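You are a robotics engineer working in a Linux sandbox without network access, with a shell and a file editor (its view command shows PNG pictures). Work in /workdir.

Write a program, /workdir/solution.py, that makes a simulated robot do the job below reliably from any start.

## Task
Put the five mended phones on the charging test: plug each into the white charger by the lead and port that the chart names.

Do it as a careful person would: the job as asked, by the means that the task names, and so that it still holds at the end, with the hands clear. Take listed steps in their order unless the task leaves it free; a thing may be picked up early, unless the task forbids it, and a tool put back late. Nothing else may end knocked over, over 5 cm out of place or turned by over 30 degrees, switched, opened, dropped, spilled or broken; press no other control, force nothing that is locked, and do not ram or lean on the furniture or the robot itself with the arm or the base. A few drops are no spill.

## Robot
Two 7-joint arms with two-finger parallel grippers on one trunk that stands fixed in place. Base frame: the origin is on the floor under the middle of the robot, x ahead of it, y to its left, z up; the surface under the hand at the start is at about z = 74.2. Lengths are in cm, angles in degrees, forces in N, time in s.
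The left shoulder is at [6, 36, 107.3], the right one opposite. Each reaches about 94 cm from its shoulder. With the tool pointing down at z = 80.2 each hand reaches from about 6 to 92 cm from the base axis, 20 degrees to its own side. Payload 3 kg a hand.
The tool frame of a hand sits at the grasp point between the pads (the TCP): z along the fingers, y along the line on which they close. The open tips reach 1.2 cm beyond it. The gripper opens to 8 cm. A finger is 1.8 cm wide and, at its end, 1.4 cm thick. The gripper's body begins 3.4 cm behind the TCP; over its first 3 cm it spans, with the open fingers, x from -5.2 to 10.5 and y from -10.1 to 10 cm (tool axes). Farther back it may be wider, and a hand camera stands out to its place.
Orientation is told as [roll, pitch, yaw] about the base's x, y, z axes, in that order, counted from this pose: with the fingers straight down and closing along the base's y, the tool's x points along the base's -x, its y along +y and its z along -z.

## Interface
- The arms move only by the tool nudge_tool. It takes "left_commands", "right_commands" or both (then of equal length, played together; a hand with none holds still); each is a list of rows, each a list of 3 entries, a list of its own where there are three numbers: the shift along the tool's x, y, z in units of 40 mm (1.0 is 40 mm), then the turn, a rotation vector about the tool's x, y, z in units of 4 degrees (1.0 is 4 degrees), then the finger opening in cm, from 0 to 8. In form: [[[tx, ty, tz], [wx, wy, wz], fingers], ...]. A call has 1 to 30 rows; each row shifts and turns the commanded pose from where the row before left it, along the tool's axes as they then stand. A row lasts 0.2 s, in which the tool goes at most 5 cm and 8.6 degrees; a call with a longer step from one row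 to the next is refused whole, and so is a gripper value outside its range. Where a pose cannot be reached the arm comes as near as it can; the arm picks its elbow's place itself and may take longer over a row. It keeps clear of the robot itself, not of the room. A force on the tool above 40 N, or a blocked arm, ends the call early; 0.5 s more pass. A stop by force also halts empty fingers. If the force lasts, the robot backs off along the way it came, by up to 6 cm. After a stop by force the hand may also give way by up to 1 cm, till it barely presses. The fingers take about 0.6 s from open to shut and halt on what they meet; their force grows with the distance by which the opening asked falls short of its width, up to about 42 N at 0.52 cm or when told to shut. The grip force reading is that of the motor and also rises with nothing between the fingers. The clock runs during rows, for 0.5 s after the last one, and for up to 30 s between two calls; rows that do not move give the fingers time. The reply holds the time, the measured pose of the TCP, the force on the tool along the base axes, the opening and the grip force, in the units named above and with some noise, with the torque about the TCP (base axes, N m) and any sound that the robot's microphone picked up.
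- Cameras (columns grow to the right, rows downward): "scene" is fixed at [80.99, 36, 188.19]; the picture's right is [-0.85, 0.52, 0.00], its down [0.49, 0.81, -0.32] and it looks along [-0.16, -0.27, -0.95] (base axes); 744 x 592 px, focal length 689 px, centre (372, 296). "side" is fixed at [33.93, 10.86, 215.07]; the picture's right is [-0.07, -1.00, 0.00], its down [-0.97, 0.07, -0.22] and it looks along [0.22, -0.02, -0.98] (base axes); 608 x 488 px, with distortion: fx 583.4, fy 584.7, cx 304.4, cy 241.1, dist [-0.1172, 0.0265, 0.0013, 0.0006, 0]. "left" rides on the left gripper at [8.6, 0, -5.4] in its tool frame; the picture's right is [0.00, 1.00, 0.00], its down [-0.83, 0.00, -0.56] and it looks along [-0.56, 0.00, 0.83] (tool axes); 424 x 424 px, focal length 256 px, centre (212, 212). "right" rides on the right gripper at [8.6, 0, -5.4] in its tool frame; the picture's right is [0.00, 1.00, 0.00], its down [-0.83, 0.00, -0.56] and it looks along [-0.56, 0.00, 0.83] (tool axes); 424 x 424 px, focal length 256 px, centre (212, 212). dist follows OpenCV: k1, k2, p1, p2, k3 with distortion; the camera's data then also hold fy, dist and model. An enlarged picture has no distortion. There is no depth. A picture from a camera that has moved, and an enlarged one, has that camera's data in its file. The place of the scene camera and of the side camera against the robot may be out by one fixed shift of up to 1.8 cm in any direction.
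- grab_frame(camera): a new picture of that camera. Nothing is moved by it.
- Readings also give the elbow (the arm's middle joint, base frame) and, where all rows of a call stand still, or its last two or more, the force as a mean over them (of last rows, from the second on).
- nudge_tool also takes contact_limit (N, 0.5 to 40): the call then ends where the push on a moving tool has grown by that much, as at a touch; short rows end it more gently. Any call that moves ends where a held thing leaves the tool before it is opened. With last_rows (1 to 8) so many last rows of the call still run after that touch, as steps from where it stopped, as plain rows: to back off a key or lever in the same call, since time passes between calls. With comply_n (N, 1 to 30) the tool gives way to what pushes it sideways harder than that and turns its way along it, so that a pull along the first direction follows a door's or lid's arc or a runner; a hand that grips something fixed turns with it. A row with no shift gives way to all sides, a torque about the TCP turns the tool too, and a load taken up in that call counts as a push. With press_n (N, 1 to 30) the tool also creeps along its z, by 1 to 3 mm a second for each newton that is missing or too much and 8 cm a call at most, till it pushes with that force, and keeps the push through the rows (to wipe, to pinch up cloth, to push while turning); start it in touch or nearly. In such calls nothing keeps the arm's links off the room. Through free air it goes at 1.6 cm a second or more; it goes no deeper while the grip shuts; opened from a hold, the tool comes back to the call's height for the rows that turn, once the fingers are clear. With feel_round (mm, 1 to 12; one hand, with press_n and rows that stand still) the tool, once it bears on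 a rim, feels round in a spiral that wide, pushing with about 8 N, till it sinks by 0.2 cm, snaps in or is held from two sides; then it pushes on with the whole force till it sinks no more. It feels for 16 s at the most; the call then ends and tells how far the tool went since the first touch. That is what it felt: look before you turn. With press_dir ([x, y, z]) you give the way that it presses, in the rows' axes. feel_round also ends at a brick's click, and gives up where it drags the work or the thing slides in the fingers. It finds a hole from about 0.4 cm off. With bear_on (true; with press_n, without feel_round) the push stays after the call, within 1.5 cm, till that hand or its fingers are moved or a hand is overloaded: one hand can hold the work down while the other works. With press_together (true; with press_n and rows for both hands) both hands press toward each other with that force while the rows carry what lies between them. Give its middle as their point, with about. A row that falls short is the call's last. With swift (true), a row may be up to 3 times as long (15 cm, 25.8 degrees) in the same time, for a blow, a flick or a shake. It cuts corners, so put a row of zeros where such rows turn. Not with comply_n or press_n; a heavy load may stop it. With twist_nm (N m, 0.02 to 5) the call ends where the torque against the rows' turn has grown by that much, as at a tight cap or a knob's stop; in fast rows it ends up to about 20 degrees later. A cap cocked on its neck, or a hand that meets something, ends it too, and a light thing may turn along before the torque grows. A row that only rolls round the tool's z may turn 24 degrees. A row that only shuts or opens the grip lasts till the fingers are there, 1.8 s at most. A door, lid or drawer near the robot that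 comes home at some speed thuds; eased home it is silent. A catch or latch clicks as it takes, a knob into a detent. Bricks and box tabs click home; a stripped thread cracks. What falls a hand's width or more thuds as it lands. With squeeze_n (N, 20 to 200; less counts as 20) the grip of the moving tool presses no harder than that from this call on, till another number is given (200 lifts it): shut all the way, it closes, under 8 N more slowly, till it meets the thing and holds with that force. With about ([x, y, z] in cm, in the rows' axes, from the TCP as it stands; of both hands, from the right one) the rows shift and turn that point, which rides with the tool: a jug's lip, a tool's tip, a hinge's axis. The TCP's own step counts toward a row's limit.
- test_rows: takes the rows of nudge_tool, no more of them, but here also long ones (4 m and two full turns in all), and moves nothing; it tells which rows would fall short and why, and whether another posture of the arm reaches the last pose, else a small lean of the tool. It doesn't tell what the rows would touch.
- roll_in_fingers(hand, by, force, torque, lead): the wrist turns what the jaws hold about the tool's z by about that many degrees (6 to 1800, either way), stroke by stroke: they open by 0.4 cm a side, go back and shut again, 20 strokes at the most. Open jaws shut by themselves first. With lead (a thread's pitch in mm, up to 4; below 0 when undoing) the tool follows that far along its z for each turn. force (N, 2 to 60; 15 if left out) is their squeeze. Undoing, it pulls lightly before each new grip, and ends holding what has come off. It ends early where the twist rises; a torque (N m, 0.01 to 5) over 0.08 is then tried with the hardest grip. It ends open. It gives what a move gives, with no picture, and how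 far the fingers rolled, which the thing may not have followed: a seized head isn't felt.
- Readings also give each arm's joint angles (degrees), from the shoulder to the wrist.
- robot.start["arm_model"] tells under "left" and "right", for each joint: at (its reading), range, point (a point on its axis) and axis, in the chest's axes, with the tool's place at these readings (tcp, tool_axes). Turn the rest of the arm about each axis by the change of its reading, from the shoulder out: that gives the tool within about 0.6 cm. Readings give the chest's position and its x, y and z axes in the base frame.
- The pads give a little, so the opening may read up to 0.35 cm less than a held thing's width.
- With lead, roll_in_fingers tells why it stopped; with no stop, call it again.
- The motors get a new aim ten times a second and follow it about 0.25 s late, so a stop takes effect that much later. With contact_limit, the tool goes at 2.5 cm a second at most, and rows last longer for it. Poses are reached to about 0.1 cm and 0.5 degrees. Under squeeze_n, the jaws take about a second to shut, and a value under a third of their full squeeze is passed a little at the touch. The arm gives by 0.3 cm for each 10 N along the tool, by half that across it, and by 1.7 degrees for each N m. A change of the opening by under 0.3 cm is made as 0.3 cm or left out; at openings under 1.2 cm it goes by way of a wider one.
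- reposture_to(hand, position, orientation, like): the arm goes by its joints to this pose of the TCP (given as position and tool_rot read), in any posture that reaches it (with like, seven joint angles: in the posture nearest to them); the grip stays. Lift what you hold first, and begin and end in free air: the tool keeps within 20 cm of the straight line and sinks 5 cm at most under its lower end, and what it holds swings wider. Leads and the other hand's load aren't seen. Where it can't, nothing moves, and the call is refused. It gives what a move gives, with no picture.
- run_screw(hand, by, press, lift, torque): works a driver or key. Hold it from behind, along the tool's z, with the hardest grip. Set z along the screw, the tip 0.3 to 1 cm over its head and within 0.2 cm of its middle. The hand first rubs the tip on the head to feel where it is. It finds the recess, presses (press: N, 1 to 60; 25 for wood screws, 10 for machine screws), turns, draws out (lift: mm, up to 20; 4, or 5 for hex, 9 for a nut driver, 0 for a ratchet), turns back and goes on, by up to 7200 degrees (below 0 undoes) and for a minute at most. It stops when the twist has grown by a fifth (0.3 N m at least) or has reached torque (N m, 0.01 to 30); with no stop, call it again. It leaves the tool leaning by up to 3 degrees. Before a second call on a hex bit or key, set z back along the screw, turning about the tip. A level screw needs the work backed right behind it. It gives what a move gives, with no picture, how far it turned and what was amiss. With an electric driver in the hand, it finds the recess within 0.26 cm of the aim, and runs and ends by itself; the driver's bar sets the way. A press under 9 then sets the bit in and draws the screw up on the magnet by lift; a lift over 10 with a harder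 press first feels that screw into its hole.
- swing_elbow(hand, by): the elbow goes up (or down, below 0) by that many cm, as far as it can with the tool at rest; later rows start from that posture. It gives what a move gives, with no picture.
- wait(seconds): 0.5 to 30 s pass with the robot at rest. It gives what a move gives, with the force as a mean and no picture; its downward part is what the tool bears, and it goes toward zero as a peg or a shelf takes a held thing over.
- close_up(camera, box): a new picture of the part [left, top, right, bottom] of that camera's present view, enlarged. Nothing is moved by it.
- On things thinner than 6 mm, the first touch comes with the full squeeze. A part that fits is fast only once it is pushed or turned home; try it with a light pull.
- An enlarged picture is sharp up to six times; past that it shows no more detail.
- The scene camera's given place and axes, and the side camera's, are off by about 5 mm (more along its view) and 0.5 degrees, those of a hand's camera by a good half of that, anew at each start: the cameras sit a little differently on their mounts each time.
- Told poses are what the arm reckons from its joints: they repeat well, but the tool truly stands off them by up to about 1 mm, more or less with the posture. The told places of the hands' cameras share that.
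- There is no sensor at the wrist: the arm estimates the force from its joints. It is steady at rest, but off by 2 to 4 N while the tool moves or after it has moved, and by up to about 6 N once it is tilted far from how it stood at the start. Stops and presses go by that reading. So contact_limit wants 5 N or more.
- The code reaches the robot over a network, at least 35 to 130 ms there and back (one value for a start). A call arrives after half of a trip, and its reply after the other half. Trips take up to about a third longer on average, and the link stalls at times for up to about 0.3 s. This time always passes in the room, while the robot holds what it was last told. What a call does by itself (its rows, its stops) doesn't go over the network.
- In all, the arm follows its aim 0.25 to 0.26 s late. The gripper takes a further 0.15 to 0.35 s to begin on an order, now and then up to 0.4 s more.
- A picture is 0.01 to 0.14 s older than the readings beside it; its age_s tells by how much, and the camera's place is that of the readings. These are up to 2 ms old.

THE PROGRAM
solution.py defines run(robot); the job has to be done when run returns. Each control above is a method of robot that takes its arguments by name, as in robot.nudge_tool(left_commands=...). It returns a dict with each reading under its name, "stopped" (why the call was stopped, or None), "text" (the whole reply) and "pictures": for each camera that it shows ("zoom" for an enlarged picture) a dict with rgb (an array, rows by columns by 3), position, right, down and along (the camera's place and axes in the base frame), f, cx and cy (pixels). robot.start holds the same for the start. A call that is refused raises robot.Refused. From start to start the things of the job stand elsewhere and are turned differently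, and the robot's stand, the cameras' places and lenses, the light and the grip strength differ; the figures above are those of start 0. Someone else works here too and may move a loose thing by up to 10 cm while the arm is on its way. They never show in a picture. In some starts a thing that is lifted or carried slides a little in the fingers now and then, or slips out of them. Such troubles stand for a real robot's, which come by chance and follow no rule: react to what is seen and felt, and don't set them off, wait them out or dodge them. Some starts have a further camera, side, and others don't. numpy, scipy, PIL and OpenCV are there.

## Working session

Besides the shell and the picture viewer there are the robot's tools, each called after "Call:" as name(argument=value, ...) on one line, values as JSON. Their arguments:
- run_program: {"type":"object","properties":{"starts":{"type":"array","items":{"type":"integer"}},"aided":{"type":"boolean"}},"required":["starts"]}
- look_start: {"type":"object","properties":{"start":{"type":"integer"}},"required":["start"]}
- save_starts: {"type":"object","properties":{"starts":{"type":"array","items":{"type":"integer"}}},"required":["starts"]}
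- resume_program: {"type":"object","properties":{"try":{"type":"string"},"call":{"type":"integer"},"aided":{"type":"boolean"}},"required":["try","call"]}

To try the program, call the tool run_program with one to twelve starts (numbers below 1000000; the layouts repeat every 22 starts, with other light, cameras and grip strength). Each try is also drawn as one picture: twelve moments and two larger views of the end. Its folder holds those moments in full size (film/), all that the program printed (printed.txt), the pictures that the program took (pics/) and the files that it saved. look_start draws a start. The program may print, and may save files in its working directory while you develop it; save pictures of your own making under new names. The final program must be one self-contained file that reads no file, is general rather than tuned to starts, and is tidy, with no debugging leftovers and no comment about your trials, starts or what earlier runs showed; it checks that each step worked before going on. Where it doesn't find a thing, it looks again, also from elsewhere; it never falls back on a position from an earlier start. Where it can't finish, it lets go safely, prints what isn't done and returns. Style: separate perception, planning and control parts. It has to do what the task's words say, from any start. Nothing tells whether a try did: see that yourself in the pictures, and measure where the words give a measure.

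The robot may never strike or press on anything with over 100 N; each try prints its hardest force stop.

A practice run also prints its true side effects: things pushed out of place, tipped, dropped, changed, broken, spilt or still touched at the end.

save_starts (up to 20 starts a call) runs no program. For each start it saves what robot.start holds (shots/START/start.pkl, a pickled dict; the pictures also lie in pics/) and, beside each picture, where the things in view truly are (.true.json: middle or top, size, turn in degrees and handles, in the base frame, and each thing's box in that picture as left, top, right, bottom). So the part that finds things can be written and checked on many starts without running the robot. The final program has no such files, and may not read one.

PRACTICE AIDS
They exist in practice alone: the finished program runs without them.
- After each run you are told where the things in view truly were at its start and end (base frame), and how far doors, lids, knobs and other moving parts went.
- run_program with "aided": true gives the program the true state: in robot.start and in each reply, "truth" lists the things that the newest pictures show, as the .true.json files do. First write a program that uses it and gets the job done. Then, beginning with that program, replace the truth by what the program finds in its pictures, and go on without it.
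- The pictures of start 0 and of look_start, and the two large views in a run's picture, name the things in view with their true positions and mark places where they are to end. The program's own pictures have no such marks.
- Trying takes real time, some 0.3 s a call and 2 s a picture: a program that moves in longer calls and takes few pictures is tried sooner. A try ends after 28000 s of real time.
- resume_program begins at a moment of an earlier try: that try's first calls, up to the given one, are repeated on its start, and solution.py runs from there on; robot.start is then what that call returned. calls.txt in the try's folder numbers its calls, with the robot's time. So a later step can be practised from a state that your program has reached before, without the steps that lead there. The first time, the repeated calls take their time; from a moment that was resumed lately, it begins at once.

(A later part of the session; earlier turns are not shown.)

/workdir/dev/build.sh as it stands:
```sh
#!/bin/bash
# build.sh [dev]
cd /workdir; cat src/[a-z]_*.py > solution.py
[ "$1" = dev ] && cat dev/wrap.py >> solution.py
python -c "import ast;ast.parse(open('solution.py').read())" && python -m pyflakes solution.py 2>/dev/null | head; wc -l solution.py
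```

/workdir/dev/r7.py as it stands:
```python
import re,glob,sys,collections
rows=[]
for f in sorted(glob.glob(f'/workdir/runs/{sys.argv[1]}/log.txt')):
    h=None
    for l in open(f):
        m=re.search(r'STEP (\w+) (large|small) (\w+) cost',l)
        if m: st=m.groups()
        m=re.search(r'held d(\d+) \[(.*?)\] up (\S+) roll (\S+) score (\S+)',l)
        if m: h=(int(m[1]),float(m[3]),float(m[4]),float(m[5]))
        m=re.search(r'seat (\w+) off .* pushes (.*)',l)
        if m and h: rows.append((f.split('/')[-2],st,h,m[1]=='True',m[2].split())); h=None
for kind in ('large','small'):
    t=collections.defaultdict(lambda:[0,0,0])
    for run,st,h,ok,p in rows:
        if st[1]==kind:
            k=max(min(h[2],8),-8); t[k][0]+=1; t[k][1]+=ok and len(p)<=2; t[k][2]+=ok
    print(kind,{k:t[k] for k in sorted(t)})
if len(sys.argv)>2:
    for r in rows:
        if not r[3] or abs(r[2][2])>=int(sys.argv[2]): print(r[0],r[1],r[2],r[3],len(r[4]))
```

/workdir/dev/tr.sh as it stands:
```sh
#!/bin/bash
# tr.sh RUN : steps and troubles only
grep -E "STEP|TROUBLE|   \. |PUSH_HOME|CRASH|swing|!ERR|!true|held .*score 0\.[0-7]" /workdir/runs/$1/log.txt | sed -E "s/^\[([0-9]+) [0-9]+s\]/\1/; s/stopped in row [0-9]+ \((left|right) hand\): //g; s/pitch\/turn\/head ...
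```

Call:
run_program(starts=[220,221,243,245,179,177,222,225,227,228,230,231], aided=true)

```text
start 220: the program ran to its end; ended at 1095 s after 542 calls; force stops 0; side effects: none; picture: runs/062_start220/film.png
truly, at the start (base frame, cm): green lead middle [62.8, 32.6, 74.4]; large green plug middle [57.3, 23.7, 74.6], turned 160.0 degrees; oval green plug middle [61.4, 22.2, 74.5], turned 160.0 degrees; red lead middle [52.2, 26.8, 74.3]; large red plug middle [47.1, 17.6, 74.4], turned 164.0 degrees; small red plug middle [51.4, 16.4, 74.3], turned 163.0 degrees; yellow lead middle [63.4, -1.0, 74.4]; large yellow plug middle [60.8, 9.1, 74.6], turned 2.0 degrees; oval yellow plug middle [65.2, 9.2, 74.5], turned 2.0 degrees; white lead middle [59.3, -20.2, 74.4]; large white plug middle [56.7, -10.0, 74.6], turned 1.0 degrees; small white plug middle [61.1, -10.0, 74.5], turned 1.0 degrees; blue lead middle [56.1, -15.0, 74.5]; large blue plug middle [55.2, -4.7, 74.6], turned -7.0 degrees; oval blue plug middle [59.6, -5.1, 74.5], turned -7.0 degrees; mended phone middle [82.5, -6.2, 80.0], turned -90.0 degrees
truly, at the end (base frame, cm): green lead middle [63.5, 20.3, 76.3]; large green plug middle [69.7, 12.6, 76.4], turned -90.0 degrees; oval green plug middle [75.5, 24.2, 80.0], turned -90.0 degrees; red lead middle [64.8, 12.0, 76.9]; large red plug middle [69.7, 5.4, 76.4], turned -90.0 degrees; small red plug middle [75.4, 16.6, 80.0], turned -90.0 degrees; yellow lead middle [63.7, 9.8, 76.1]; large yellow plug middle [69.8, 16.2, 76.4], turned -90.0 degrees; oval yellow plug middle [75.4, 8.9, 80.0], turned -90.0 degrees; white lead middle [63.8, -0.8, 76.3]; large white plug middle [69.7, 1.8, 76.4], turned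 -90.0 degrees; small white plug middle [75.4, 1.4, 80.1], turned -90.0 degrees; blue lead middle [63.7, -0.1, 76.4]; large blue plug middle [69.7, 9.0, 76.4], turned -90.0 degrees; oval blue plug middle [75.4, -6.3, 80.0], turned -90.0 degrees
All five phones are plugged in as the chart says.

start 221: the program ran to its end; ended at 1039 s after 526 calls; force stops 0; side effects: none; picture: runs/062_start221/film.png
truly, at the start (base frame, cm): green lead middle [79.9, 29.8, 74.4]; large green plug middle [78.0, 19.5, 74.6], turned -178.0 degrees; oval green plug middle [82.4, 19.6, 74.5], turned -178.0 degrees; red lead middle [66.5, 28.6, 74.4]; large red plug middle [62.8, 18.7, 74.6], turned 172.0 degrees; small red plug middle [67.2, 18.2, 74.5], turned 172.0 degrees; yellow lead middle [57.4, -3.5, 74.3]; large yellow plug middle [58.5, 7.0, 74.5], turned -18.0 degrees; oval yellow plug middle [62.7, 5.6, 74.5], turned -18.0 degrees; white lead middle [55.1, -16.8, 74.3]; large white plug middle [51.1, -7.2, 74.4], turned 10.0 degrees; small white plug middle [55.5, -6.5, 74.4], turned 11.0 degrees; blue lead middle [70.9, -19.0, 74.4]; large blue plug middle [68.2, -8.9, 74.6], turned 3.0 degrees; oval blue plug middle [72.6, -8.7, 74.5], turned 3.0 degrees; main board middle [67.5, -44.3, 75.6], turned -90.0 degrees
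truly, at the end (base frame, cm): green lead middle [69.8, 9.1, 77.3]; large green plug middle [74.7, 2.6, 76.4], turned -90.0 degrees; oval green plug middle [80.4, 14.1, 80.0], turned -90.0 degrees; red lead middle [68.4, 2.8, 76.3]; large red plug middle [74.7, -4.6, 76.4], turned -90.0 degrees; small red plug middle [80.4, 6.5, 80.0], turned -90.0 degrees; yellow lead middle [69.1, 3.9, 76.7]; large yellow plug middle [74.7, 6.2, 76.4], turned -90.0 degrees; oval yellow plug middle [80.4, -1.0, 80.0], turned -90.0 degrees; white lead middle [68.9, -11.1, 76.4]; large white plug middle [74.7, -8.2, 76.4], turned -90.0 degrees; small white plug middle [80.4, -8.6, 80.1], turned -90.0 degrees; blue lead middle [68.7, -10.0, 76.3]; large blue plug middle [74.7, -1.0, 76.4], turned -90.0 degrees; oval blue plug middle [80.4, -16.2, 80.0], turned -90.0 degrees
All five phones are plugged in as the chart says.

start 243: the program ran to its end; ended at 1035 s after 505 calls; force stops 0; side effects: none; picture: runs/062_start243/film.png
truly, at the start (base frame, cm): green lead middle [79.8, 29.8, 74.4]; large green plug middle [78.0, 19.5, 74.6], turned -178.0 degrees; oval green plug middle [82.4, 19.7, 74.5], turned -178.0 degrees; red lead middle [66.5, 28.6, 74.4]; large red plug middle [62.8, 18.7, 74.6], turned 172.0 degrees; small red plug middle [67.2, 18.2, 74.5], turned 172.0 degrees; yellow lead middle [57.4, -3.4, 74.3]; large yellow plug middle [58.5, 7.0, 74.5], turned -18.0 degrees; oval yellow plug middle [62.7, 5.6, 74.5], turned -18.0 degrees; white lead middle [55.1, -16.8, 74.3]; large white plug middle [51.1, -7.2, 74.4], turned 10.0 degrees; small white plug middle [55.5, -6.5, 74.4], turned 11.0 degrees; blue lead middle [70.9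, -19.0, 74.4]; large blue plug middle [68.2, -8.9, 74.6], turned 3.0 degrees; oval blue plug middle [72.6, -8.7, 74.5], turned 3.0 degrees; main board middle [67.5, -44.3, 75.6], turned -90.0 degrees
truly, at the end (base frame, cm): green lead middle [69.9, 9.1, 77.3]; large green plug middle [74.7, 2.6, 76.4], turned -90.0 degrees; oval green plug middle [80.4, 14.2, 80.0], turned -90.0 degrees; red lead middle [68.4, 2.9, 76.4]; large red plug middle [74.7, -4.6, 76.4], turned -90.0 degrees; small red plug middle [80.4, 6.6, 80.0], turned -90.0 degrees; yellow lead middle [68.2, 1.5, 76.2]; large yellow plug middle [74.7, 6.2, 76.4], turned -90.0 degrees; oval yellow plug middle [80.4, -1.1, 80.0], turned -90.0 degrees; white lead middle [68.9, -11.2, 76.4]; large white plug middle [74.8, -8.2, 76.4], turned -90.0 degrees; small white plug middle [80.4, -8.6, 80.1], turned -90.0 degrees; blue lead middle [68.7, -10.0, 76.3]; large blue plug middle [74.7, -1.0, 76.4], turned -90.0 degrees; oval blue plug middle [80.4, -16.2, 80.0], turned -90.0 degrees
All five phones are plugged in as the chart says.

start 245: the program ran to its end; ended at 1304 s after 661 calls; force stops 0; side effects: none; picture: runs/062_start245/film.png
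truly, at the start (base frame, cm): green lead middle [66.4, 29.1, 74.4]; large green plug middle [60.3, 20.6, 74.6], turned 157.0 degrees; oval green plug middle [64.3, 18.9, 74.5], turned 157.0 degrees; red lead middle [36.1, 12.8, 74.2]; large red plug middle [37.7, 2.5, 74.4], turned -159.0 degrees; small red plug middle [41.8, 4.1, 74.3], turned -159.0 degrees; yellow lead middle [51.6, 4.3, 74.4]; large yellow plug middle [52.8, 14.7, 74.6], turned -19.0 degrees; oval yellow plug middle [57.0, 13.3, 74.5], turned -19.0 degrees; white lead middle [37.4, -20.8, 74.2]; large white plug middle [42.0, -11.5, 74.4], turned -39.0 degrees; small white plug middle [45.4, -14.3, 74.5], turned -39.0 degrees; blue lead middle [57.8, -17.7, 74.4]; large blue plug middle [53.5, -8.2, 74.6], turned 12.0 degrees; oval blue plug middle [57.8, -7.3, 74.5], turned 12.0 degrees; main board middle [52.5, -44.3, 75.6], turned -90.0 degrees
truly, at the end (base frame, cm): green lead middle [53.5, 10.3, 76.4]; large green plug middle [59.8, 2.6, 76.4], turned -90.0 degrees; oval green plug middle [65.5, 14.2, 80.0], turned -90.0 degrees; red lead middle [53.2, 2.7, 77.1]; large red plug middle [59.7, -4.6, 76.4], turned -90.0 degrees; small red plug middle [65.4, 6.6, 80.0], turned -90.0 degrees; yellow lead middle [53.3, 0.9, 76.3]; large yellow plug middle [59.7, 6.2, 76.4], turned -90.0 degrees; oval yellow plug middle [65.4, -1.0, 80.1], turned -90.0 degrees; white lead middle [53.8, -11.0, 76.3]; large white plug middle [59.7, -8.2, 76.4], turned -90.0 degrees; small white plug middle [65.4, -8.5, 80.1], turned -90.0 degrees; blue lead middle [53.7, -9.6, 76.3]; large blue plug middle [59.7, -1.0, 76.4], turned -90.0 degrees; oval blue plug middle [65.4, -16.2, 80.0], turned -90.0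 degrees
Trying again: the fingers do not hold the lead properly: 0.05 cm
Trying again: the fingers do not hold the lead properly: 0.0 cm
All five phones are plugged in as the chart says.

start 179: the program ran to its end; ended at 1033 s after 543 calls; force stops 0; side effects: none; picture: runs/062_start179/film.png
truly, at the start (base frame, cm): green lead middle [66.4, 29.1, 74.4]; large green plug middle [60.3, 20.6, 74.6], turned 157.0 degrees; oval green plug middle [64.3, 18.9, 74.5], turned 157.0 degrees; red lead middle [36.1, 12.8, 74.2]; large red plug middle [37.7, 2.5, 74.4], turned -159.0 degrees; small red plug middle [41.8, 4.1, 74.3], turned -159.0 degrees; yellow lead middle [51.6, 4.3, 74.4]; large yellow plug middle [52.8, 14.7, 74.6], turned -19.0 degrees; oval yellow plug middle [57.0, 13.3, 74.5], turned -19.0 degrees; white lead middle [37.4, -20.8, 74.2]; large white plug middle [42.0, -11.5, 74.4], turned -39.0 degrees; small white plug middle [45.4, -14.3, 74.5], turned -39.0 degrees; blue lead middle [57.8, -17.7, 74.4]; large blue plug middle [53.5, -8.2, 74.6], turned 12.0 degrees; oval blue plug middle [57.8, -7.3, 74.5], turned 12.0 degrees; mended phone middle [72.5, 14.2, 80.0], turned -90.0 degrees
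truly, at the end (base frame, cm): green lead middle [53.5, 10.2, 76.3]; large green plug middle [59.7, 2.6, 76.4], turned -90.0 degrees; oval green plug middle [65.4, 14.2, 80.0], turned -90.0 degrees; red lead middle [53.4, 2.8, 76.3]; large red plug middle [59.7, -4.6, 76.4], turned -90.0 degrees; small red plug middle [65.4, 6.6, 80.0], turned -90.0 degrees; yellow lead middle [53.1, 1.9, 76.5]; large yellow plug middle [59.7, 6.2, 76.4], turned -90.0 degrees; oval yellow plug middle [65.4, -1.0, 80.0], turned -90.0 degrees; white lead middle [53.8, -11.0, 76.3]; large white plug middle [59.7, -8.2, 76.4], turned -90.0 degrees; small white plug middle [65.4, -8.6, 80.1], turned -90.0 degrees; blue lead middle [53.8, -10.1, 76.3]; large blue plug middle [59.7, -1.0, 76.4], turned -90.0 degrees; oval blue plug middle [65.4, -16.2, 80.0], turned -90.0 degrees
All five phones are plugged in as the chart says.

start 177: the program ran to its end; ended at 1072 s after 536 calls; force stops 0; side effects: none; picture: runs/062_start177/film.png
truly, at the start (base frame, cm): green lead middle [79.9, 29.8, 74.4]; large green plug middle [78.0, 19.5, 74.6], turned -178.0 degrees; oval green plug middle [82.4, 19.6, 74.5], turned -178.0 degrees; red lead middle [66.5, 28.6, 74.4]; large red plug middle [62.8, 18.7, 74.6], turned 172.0 degrees; small red plug middle [67.2, 18.2, 74.5], turned 172.0 degrees; yellow lead middle [57.4, -3.5, 74.3]; large yellow plug middle [58.5, 7.0, 74.5], turned -18.0 degrees; oval yellow plug middle [62.7, 5.6, 74.5], turned -18.0 degrees; white lead middle [55.1, -16.8, 74.3]; large white plug middle [51.1, -7.2, 74.4], turned 10.0 degrees; small white plug middle [55.5, -6.5, 74.4], turned 11.0 degrees; blue lead middle [70.9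, -19.0, 74.4]; large blue plug middle [68.2, -8.9, 74.6], turned 3.0 degrees; oval blue plug middle [72.6, -8.7, 74.5], turned 3.0 degrees; main board middle [67.5, -44.3, 75.6], turned -90.0 degrees
truly, at the end (base frame, cm): green lead middle [69.9, 9.2, 77.3]; large green plug middle [74.7, 2.6, 76.4], turned -90.0 degrees; oval green plug middle [80.5, 14.2, 80.0], turned -90.0 degrees; red lead middle [68.4, 2.8, 76.3]; large red plug middle [74.8, -4.6, 76.4], turned -90.0 degrees; small red plug middle [80.4, 6.6, 80.0], turned -90.0 degrees; yellow lead middle [69.1, 3.8, 76.7]; large yellow plug middle [74.8, 6.2, 76.4], turned -90.0 degrees; oval yellow plug middle [80.5, -1.0, 80.0], turned -90.0 degrees; white lead middle [68.8, -11.0, 76.3]; large white plug middle [74.7, -8.2, 76.4], turned -90.0 degrees; small white plug middle [80.4, -8.6, 80.0], turned -90.0 degrees; blue lead middle [68.7, -10.0, 76.3]; large blue plug middle [74.7, -1.0, 76.4], turned -90.0 degrees; oval blue plug middle [80.4, -16.2, 80.0], turned -90.0 degrees
Trying again: a move was stopped: stopped in row 11 (right hand): the held thing left the tool; the commanded pose is now the measured one
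All five phones are plugged in as the chart says.

start 222: the program ran to its end; ended at 1167 s after 578 calls; force stops 0; side effects: none; picture: runs/062_start222/film.png
truly, at the start (base frame, cm): green lead middle [58.5, 34.4, 74.4]; large green plug middle [58.2, 23.9, 74.6], turned -170.0 degrees; oval green plug middle [62.5, 24.7, 74.5], turned -170.0 degrees; red lead middle [47.1, 22.9, 74.2]; large red plug middle [46.5, 12.5, 74.4], turned -171.0 degrees; small red plug middle [50.9, 13.2, 74.3], turned -171.0 degrees; yellow lead middle [62.0, 0.5, 74.4]; large yellow plug middle [59.8, 10.8, 74.6], turned 0.0 degrees; oval yellow plug middle [64.2, 10.7, 74.5], turned 0.0 degrees; white lead middle [51.7, -11.2, 74.3]; large white plug middle [48.9, -1.1, 74.4], turned 3.0 degrees; small white plug middle [53.2, -1.0, 74.3], turned 4.0 degrees; blue lead middle [62.0, -14.1, 74.5]; large blue plug middle [58.6, -4.2, 74.6], turned 7.0 degrees; oval blue plug middle [63.0, -3.7, 74.6], turned 7.0 degrees; main board middle [62.5, -34.3, 75.6], turned -90.0 degrees
truly, at the end (base frame, cm): green lead middle [63.4, 20.2, 76.3]; large green plug middle [69.7, 12.6, 76.4], turned -90.0 degrees; oval green plug middle [75.4, 24.2, 80.0], turned -90.0 degrees; red lead middle [64.6, 11.9, 76.9]; large red plug middle [69.8, 5.4, 76.4], turned -90.0 degrees; small red plug middle [75.4, 16.5, 80.0], turned -90.0 degrees; yellow lead middle [63.4, 10.4, 76.2]; large yellow plug middle [69.7, 16.2, 76.4], turned -90.0 degrees; oval yellow plug middle [75.4, 9.0, 80.0], turned -90.0 degrees; white lead middle [63.5, 0.4, 76.2]; large white plug middle [69.8, 1.8, 76.4], turned -90.0 degrees; small white plug middle [75.4, 1.4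, 80.1], turned -90.0 degrees; blue lead middle [63.7, -0.3, 76.5]; large blue plug middle [69.8, 9.0, 76.4], turned -90.0 degrees; oval blue plug middle [75.5, -6.2, 80.0], turned -90.0 degrees
All five phones are plugged in as the chart says.

start 225: the program ran to its end; ended at 916 s after 485 calls; force stops 0; side effects: none; picture: runs/062_start225/film.png
truly, at the start (base frame, cm): green lead middle [71.4, 36.0, 74.4]; large green plug middle [74.8, 26.1, 74.6], turned -148.0 degrees; oval green plug middle [78.7, 28.4, 74.5], turned -147.0 degrees; red lead middle [63.1, 37.3, 74.4]; large red plug middle [61.5, 26.6, 74.6], turned 175.0 degrees; small red plug middle [65.3, 27.6, 74.5], turned -177.0 degrees; yellow lead middle [62.4, 10.0, 74.4]; large yellow plug middle [66.0, 19.8, 74.6], turned -32.0 degrees; oval yellow plug middle [69.7, 17.4, 74.5], turned -32.0 degrees; white lead middle [65.4, -5.4, 74.4]; large white plug middle [63.8, 4.6, 74.6], turned 1.0 degrees; small white plug middle [68.0, 4.8, 74.5], turned 3.0 degrees; blue lead middle [71.6, -16.0, 74.4]; large blue plug middle [68.5, -6.0, 74.6], turned 5.0 degrees; oval blue plug middle [72.9, -5.7, 74.5], turned 5.0 degrees; main board middle [67.5, -34.3, 75.6], turned -90.0 degrees
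truly, at the end (base frame, cm): green lead middle [68.5, 20.3, 76.3]; large green plug middle [74.8, 12.6, 76.4], turned -90.0 degrees; oval green plug middle [80.5, 24.2, 80.0], turned -90.0 degrees; red lead middle [68.5, 13.0, 76.5]; large red plug middle [74.8, 5.4, 76.4], turned -90.0 degrees; small red plug middle [80.4, 16.6, 80.0], turned -90.0 degrees; yellow lead middle [68.4, 10.5, 76.3]; large yellow plug middle [74.8, 16.2, 76.4], turned -90.0 degrees; oval yellow plug middle [80.5, 9.0, 80.0], turned -90.0 degrees; white lead middle [68.3, 2.0, 76.4]; large white plug middle [74.8, 1.8, 76.4], turned -90.0 degrees; small white plug middle [80.4, 1.3, 80.1], turned -90.0 degrees; blue lead middle [68.8, -0.1, 76.3]; large blue plug middle [74.8, 9.0, 76.4], turned -90.0 degrees; oval blue plug middle [80.5, -6.2, 80.0], turned -90.0 degrees
All five phones are plugged in as the chart says.

start 227: the program ran to its end; ended at 950 s after 492 calls; force stops 0; side effects: none; picture: runs/062_start227/film.png
truly, at the start (base frame, cm): green lead middle [72.0, 29.2, 74.4]; large green plug middle [70.0, 18.9, 74.6], turned -179.0 degrees; oval green plug middle [74.4, 19.0, 74.5], turned -179.0 degrees; red lead middle [45.2, 17.4, 74.2]; large red plug middle [47.0, 7.1, 74.4], turned -158.0 degrees; small red plug middle [51.1, 8.8, 74.3], turned -158.0 degrees; yellow lead middle [59.9, -12.7, 74.4]; large yellow plug middle [60.9, -1.9, 74.6], turned -33.0 degrees; oval yellow plug middle [64.6, -4.4, 74.5], turned -33.0 degrees; white lead middle [56.3, -23.0, 74.4]; large white plug middle [51.7, -13.6, 74.4], turned 14.0 degrees; small white plug middle [56.0, -12.6, 74.5], turned 14.0 degrees; blue lead middle [64.5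, -22.9, 74.4]; large blue plug middle [63.0, -12.5, 74.6], turned -4.0 degrees; oval blue plug middle [67.4, -12.8, 74.5], turned -4.0 degrees; mended phone middle [82.5, 14.2, 80.0], turned -90.0 degrees
truly, at the end (base frame, cm): green lead middle [63.5, 10.2, 76.3]; large green plug middle [69.8, 2.6, 76.4], turned -90.0 degrees; oval green plug middle [75.5, 14.2, 80.0], turned -90.0 degrees; red lead middle [63.5, 2.9, 76.3]; large red plug middle [69.7, -4.6, 76.4], turned -90.0 degrees; small red plug middle [75.4, 6.6, 80.0], turned -90.0 degrees; yellow lead middle [63.7, -0.2, 76.2]; large yellow plug middle [69.7, 6.2, 76.4], turned -90.0 degrees; oval yellow plug middle [75.5, -1.0, 80.0], turned -90.0 degrees; white lead middle [63.4, -10.1, 76.3]; large white plug middle [69.7, -8.2, 76.4], turned -90.0 degrees; small white plug middle [75.4, -8.6, 80.0], turned -90.0 degrees; blue lead middle [63.8, -10.2, 76.3]; large blue plug middle [69.7, -1.0, 76.4], turned -90.0 degrees; oval blue plug middle [75.4, -16.2, 80.0], turned -90.0 degrees
All five phones are plugged in as the chart says.

start 228: the program ran to its end; ended at 1085 s after 586 calls; force stops 0; side effects: none; picture: runs/062_start228/film.png
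truly, at the start (base frame, cm): green lead middle [75.0, 41.0, 74.4]; large green plug middle [70.0, 31.8, 74.6], turned 164.0 degrees; oval green plug middle [74.2, 30.6, 74.5], turned 164.0 degrees; red lead middle [52.7, 38.5, 74.3]; large red plug middle [51.5, 28.1, 74.4], turned -174.0 degrees; small red plug middle [55.9, 28.6, 74.5], turned -174.0 degrees; yellow lead middle [59.9, 4.9, 74.5]; large yellow plug middle [58.8, 11.9, 74.6], turned 16.0 degrees; oval yellow plug middle [63.0, 13.1, 74.5], turned 16.0 degrees; white lead middle [61.2, -9.3, 74.4]; large white plug middle [53.9, -1.8, 74.6], turned 31.0 degrees; small white plug middle [57.7, 0.5, 74.5], turned 32.0 degrees; blue lead middle [59.7, -14.1, 74.6]; large blue plug middle [63.9, -4.5, 74.6], turned -37.0 degrees; oval blue plug middle [68.0, -7.5, 74.6], turned -39.0 degrees; mended phone middle [82.5, 29.2, 80.0], turned -90.0 degrees
truly, at the end (base frame, cm): green lead middle [64.9, 24.2, 76.9]; large green plug middle [69.7, 17.6, 76.4], turned -90.0 degrees; oval green plug middle [75.5, 29.2, 80.0], turned -90.0 degrees; red lead middle [63.5, 17.5, 76.1]; large red plug middle [69.7, 10.4, 76.4], turned -90.0 degrees; small red plug middle [75.4, 21.6, 80.0], turned -90.0 degrees; yellow lead middle [64.5, 19.6, 76.7]; large yellow plug middle [69.7, 21.2, 76.4], turned -90.0 degrees; oval yellow plug middle [75.4, 14.0, 80.0], turned -90.0 degrees; white lead middle [63.8, 4.1, 76.4]; large white plug middle [69.8, 6.8, 76.4], turned -90.0 degrees; small white plug middle [75.4, 6.4, 80.1], turned -90.0 degrees; blue lead middle [63.8, 4.8, 76.4]; large blue plug middle [69.8, 14.0, 76.4], turned -90.0 degrees; oval blue plug middle [75.4, -1.2, 80.0], turned -90.0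 degrees
All five phones are plugged in as the chart says.

start 230: the program ran to its end; ended at 1046 s after 537 calls; force stops 0; side effects: none; picture: runs/062_start230/film.png
truly, at the start (base frame, cm): green lead middle [63.7, 27.2, 74.4]; large green plug middle [62.6, 16.8, 74.6], turned -174.0 degrees; oval green plug middle [67.0, 17.3, 74.5], turned -174.0 degrees; red lead middle [60.2, 12.2, 74.6]; large red plug middle [58.6, 2.4, 74.6], turned 172.0 degrees; small red plug middle [63.0, 1.9, 74.5], turned 172.0 degrees; yellow lead middle [54.8, 0.1, 74.4]; large yellow plug middle [54.7, 10.6, 74.6], turned -12.0 degrees; oval yellow plug middle [59.0, 9.7, 74.5], turned -12.0 degrees; white lead middle [62.6, -22.0, 74.4]; large white plug middle [55.6, -14.5, 74.6], turned 30.0 degrees; small white plug middle [59.2, -12.1, 74.5], turned 31.0 degrees; blue lead middle [66.7, -28.1, 74.5]; large blue plug middle [61.0, -19.3, 74.6], turned 20.0 degrees; oval blue plug middle [65.2, -17.7, 74.5], turned 23.0 degrees; main board middle [57.5, -44.3, 75.6], turned -90.0 degrees
truly, at the end (base frame, cm): green lead middle [58.5, 10.1, 76.3]; large green plug middle [64.8, 2.6, 76.4], turned -90.0 degrees; oval green plug middle [70.4, 14.2, 80.0], turned -90.0 degrees; red lead middle [58.4, 1.5, 76.4]; large red plug middle [64.7, -4.6, 76.4], turned -90.0 degrees; small red plug middle [70.4, 6.6, 80.0], turned -90.0 degrees; yellow lead middle [58.2, 1.3, 76.4]; large yellow plug middle [64.7, 6.2, 76.4], turned -90.0 degrees; oval yellow plug middle [70.5, -1.0, 80.0], turned -90.0 degrees; white lead middle [58.7, -11.0, 76.5]; large white plug middle [64.7, -8.2, 76.4], turned -90.0 degrees; small white plug middle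 [70.4, -8.6, 80.1], turned -90.0 degrees; blue lead middle [58.7, -10.1, 76.5]; large blue plug middle [64.8, -1.0, 76.4], turned -90.0 degrees; oval blue plug middle [70.4, -16.2, 80.0], turned -90.0 degrees
All five phones are plugged in as the chart says.

start 231: the program ran to its end; ended at 1035 s after 524 calls; force stops 0; side effects: none; picture: runs/062_start231/film.png
truly, at the start (base frame, cm): green lead middle [64.7, 26.8, 74.4]; large green plug middle [63.2, 16.4, 74.6], turned -176.0 degrees; oval green plug middle [67.5, 16.7, 74.5], turned -176.0 degrees; red lead middle [50.8, 20.3, 74.2]; large red plug middle [47.6, 10.3, 74.4], turned 175.0 degrees; small red plug middle [52.0, 10.0, 74.3], turned 175.0 degrees; yellow lead middle [62.3, -0.7, 74.4]; large yellow plug middle [60.1, 9.6, 74.6], turned 0.0 degrees; oval yellow plug middle [64.5, 9.5, 74.5], turned 0.0 degrees; white lead middle [54.2, -21.8, 74.3]; large white plug middle [54.2, -11.4, 74.6], turned -12.0 degrees; small white plug middle [58.5, -12.4, 74.5], turned -12.0 degrees; blue lead middle [77.3, -28.0, 74.4]; large blue plug middle [70.3, -20.2, 74.6], turned 30.0 degrees; oval blue plug middle [74.1, -18.1, 74.5], turned 30.0 degrees; mended phone middle [82.5, -16.2, 80.0], turned -90.0 degrees
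truly, at the end (base frame, cm): green lead middle [63.5, 10.3, 76.3]; large green plug middle [69.7, 2.6, 76.4], turned -90.0 degrees; oval green plug middle [75.5, 14.1, 80.0], turned -90.0 degrees; red lead middle [63.4, 2.8, 76.4]; large red plug middle [69.7, -4.6, 76.4], turned -90.0 degrees; small red plug middle [75.4, 6.6, 80.0], turned -90.0 degrees; yellow lead middle [63.2, 1.6, 76.3]; large yellow plug middle [69.8, 6.2, 76.4], turned -90.0 degrees; oval yellow plug middle [75.5, -1.0, 80.0], turned -90.0 degrees; white lead middle [63.3, -9.6, 76.2]; large white plug middle [69.7, -8.2, 76.4], turned -90.0 degrees; small white plug middle [75.4, -8.6, 80.0], turned -90.0 degrees; blue lead middle [63.8, -10.2, 76.3]; large blue plug middle [69.7, -1.0, 76.4], turned -90.0 degrees; oval blue plug middle [75.4, -16.2, 80.0], turned -90.0 degrees
All five phones are plugged in as the chart says.
```

```bash
cd /workdir; rm -rf runs/062*/pics; python dev/r7.py '062_*' 4; W=150 dev/tr.sh 062_start245 | grep -B2 -A1 TROUBLE | head -12; dev/build.sh; awk 'length>120' solution.py | wc -l; cp solution.py /workdir/clean_062.py.txt
```

```text
large {0.0: [58, 57, 57], 8.0: [4, 4, 4]}
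small {-8.0: [1, 1, 1], 0.0: [59, 58, 59]}
062_start177 ('yellow', 'large', 'right') (4, 0.0, 8.0, 0.98) True 1
062_start220 ('yellow', 'large', 'left') (8, -0.5, 8.0, 0.96) True 1
062_start221 ('green', 'large', 'left') (26, -3.5, 0.0, 0.91) False 4
062_start231 ('white', 'large', 'right') (11, 0.5, 8.0, 0.81) True 1
062_start245 ('red', 'large', 'right') (37, -4.0, 12.0, 0.97) True 1
062_start245 ('red', 'small', 'right') (49, 0.0, -8.0, 0.98) True 2
301 SCENE d028 gS(15,18,49) rL(24,5,-65|0.5) !ERR 1.3 7 rS(25,5,-67|0.6) !ERR 1.8 4 yS(33,-8,-120) wS(-) !true [ 29.2 -19.8] z74.3 t90 bS(13,-15,-34)
301 STEP rLl cost 33.9 cord 6 at [27.1,12.7] pth -15 0 -69 goal ([17.4,28.7],-129) way LOW []
310 TROUBLE the fingers do not hold the lead properly: 0.0 cm
327 STEP rLl cost 49.2 cord 3 at [22.3,21.3] pth -15 0 -94 goal ([21,-24],0) way [([35,-7],-104),([38,-20],-59)]
333 TROUBLE the fingers do not hold the lead properly: 0 cm
350 STEP rLl cost 64.7 cord 17 at [20.4,33.6] pth -15 0 174 goal ([35,-24],0) 
2235 solution.py
0
```

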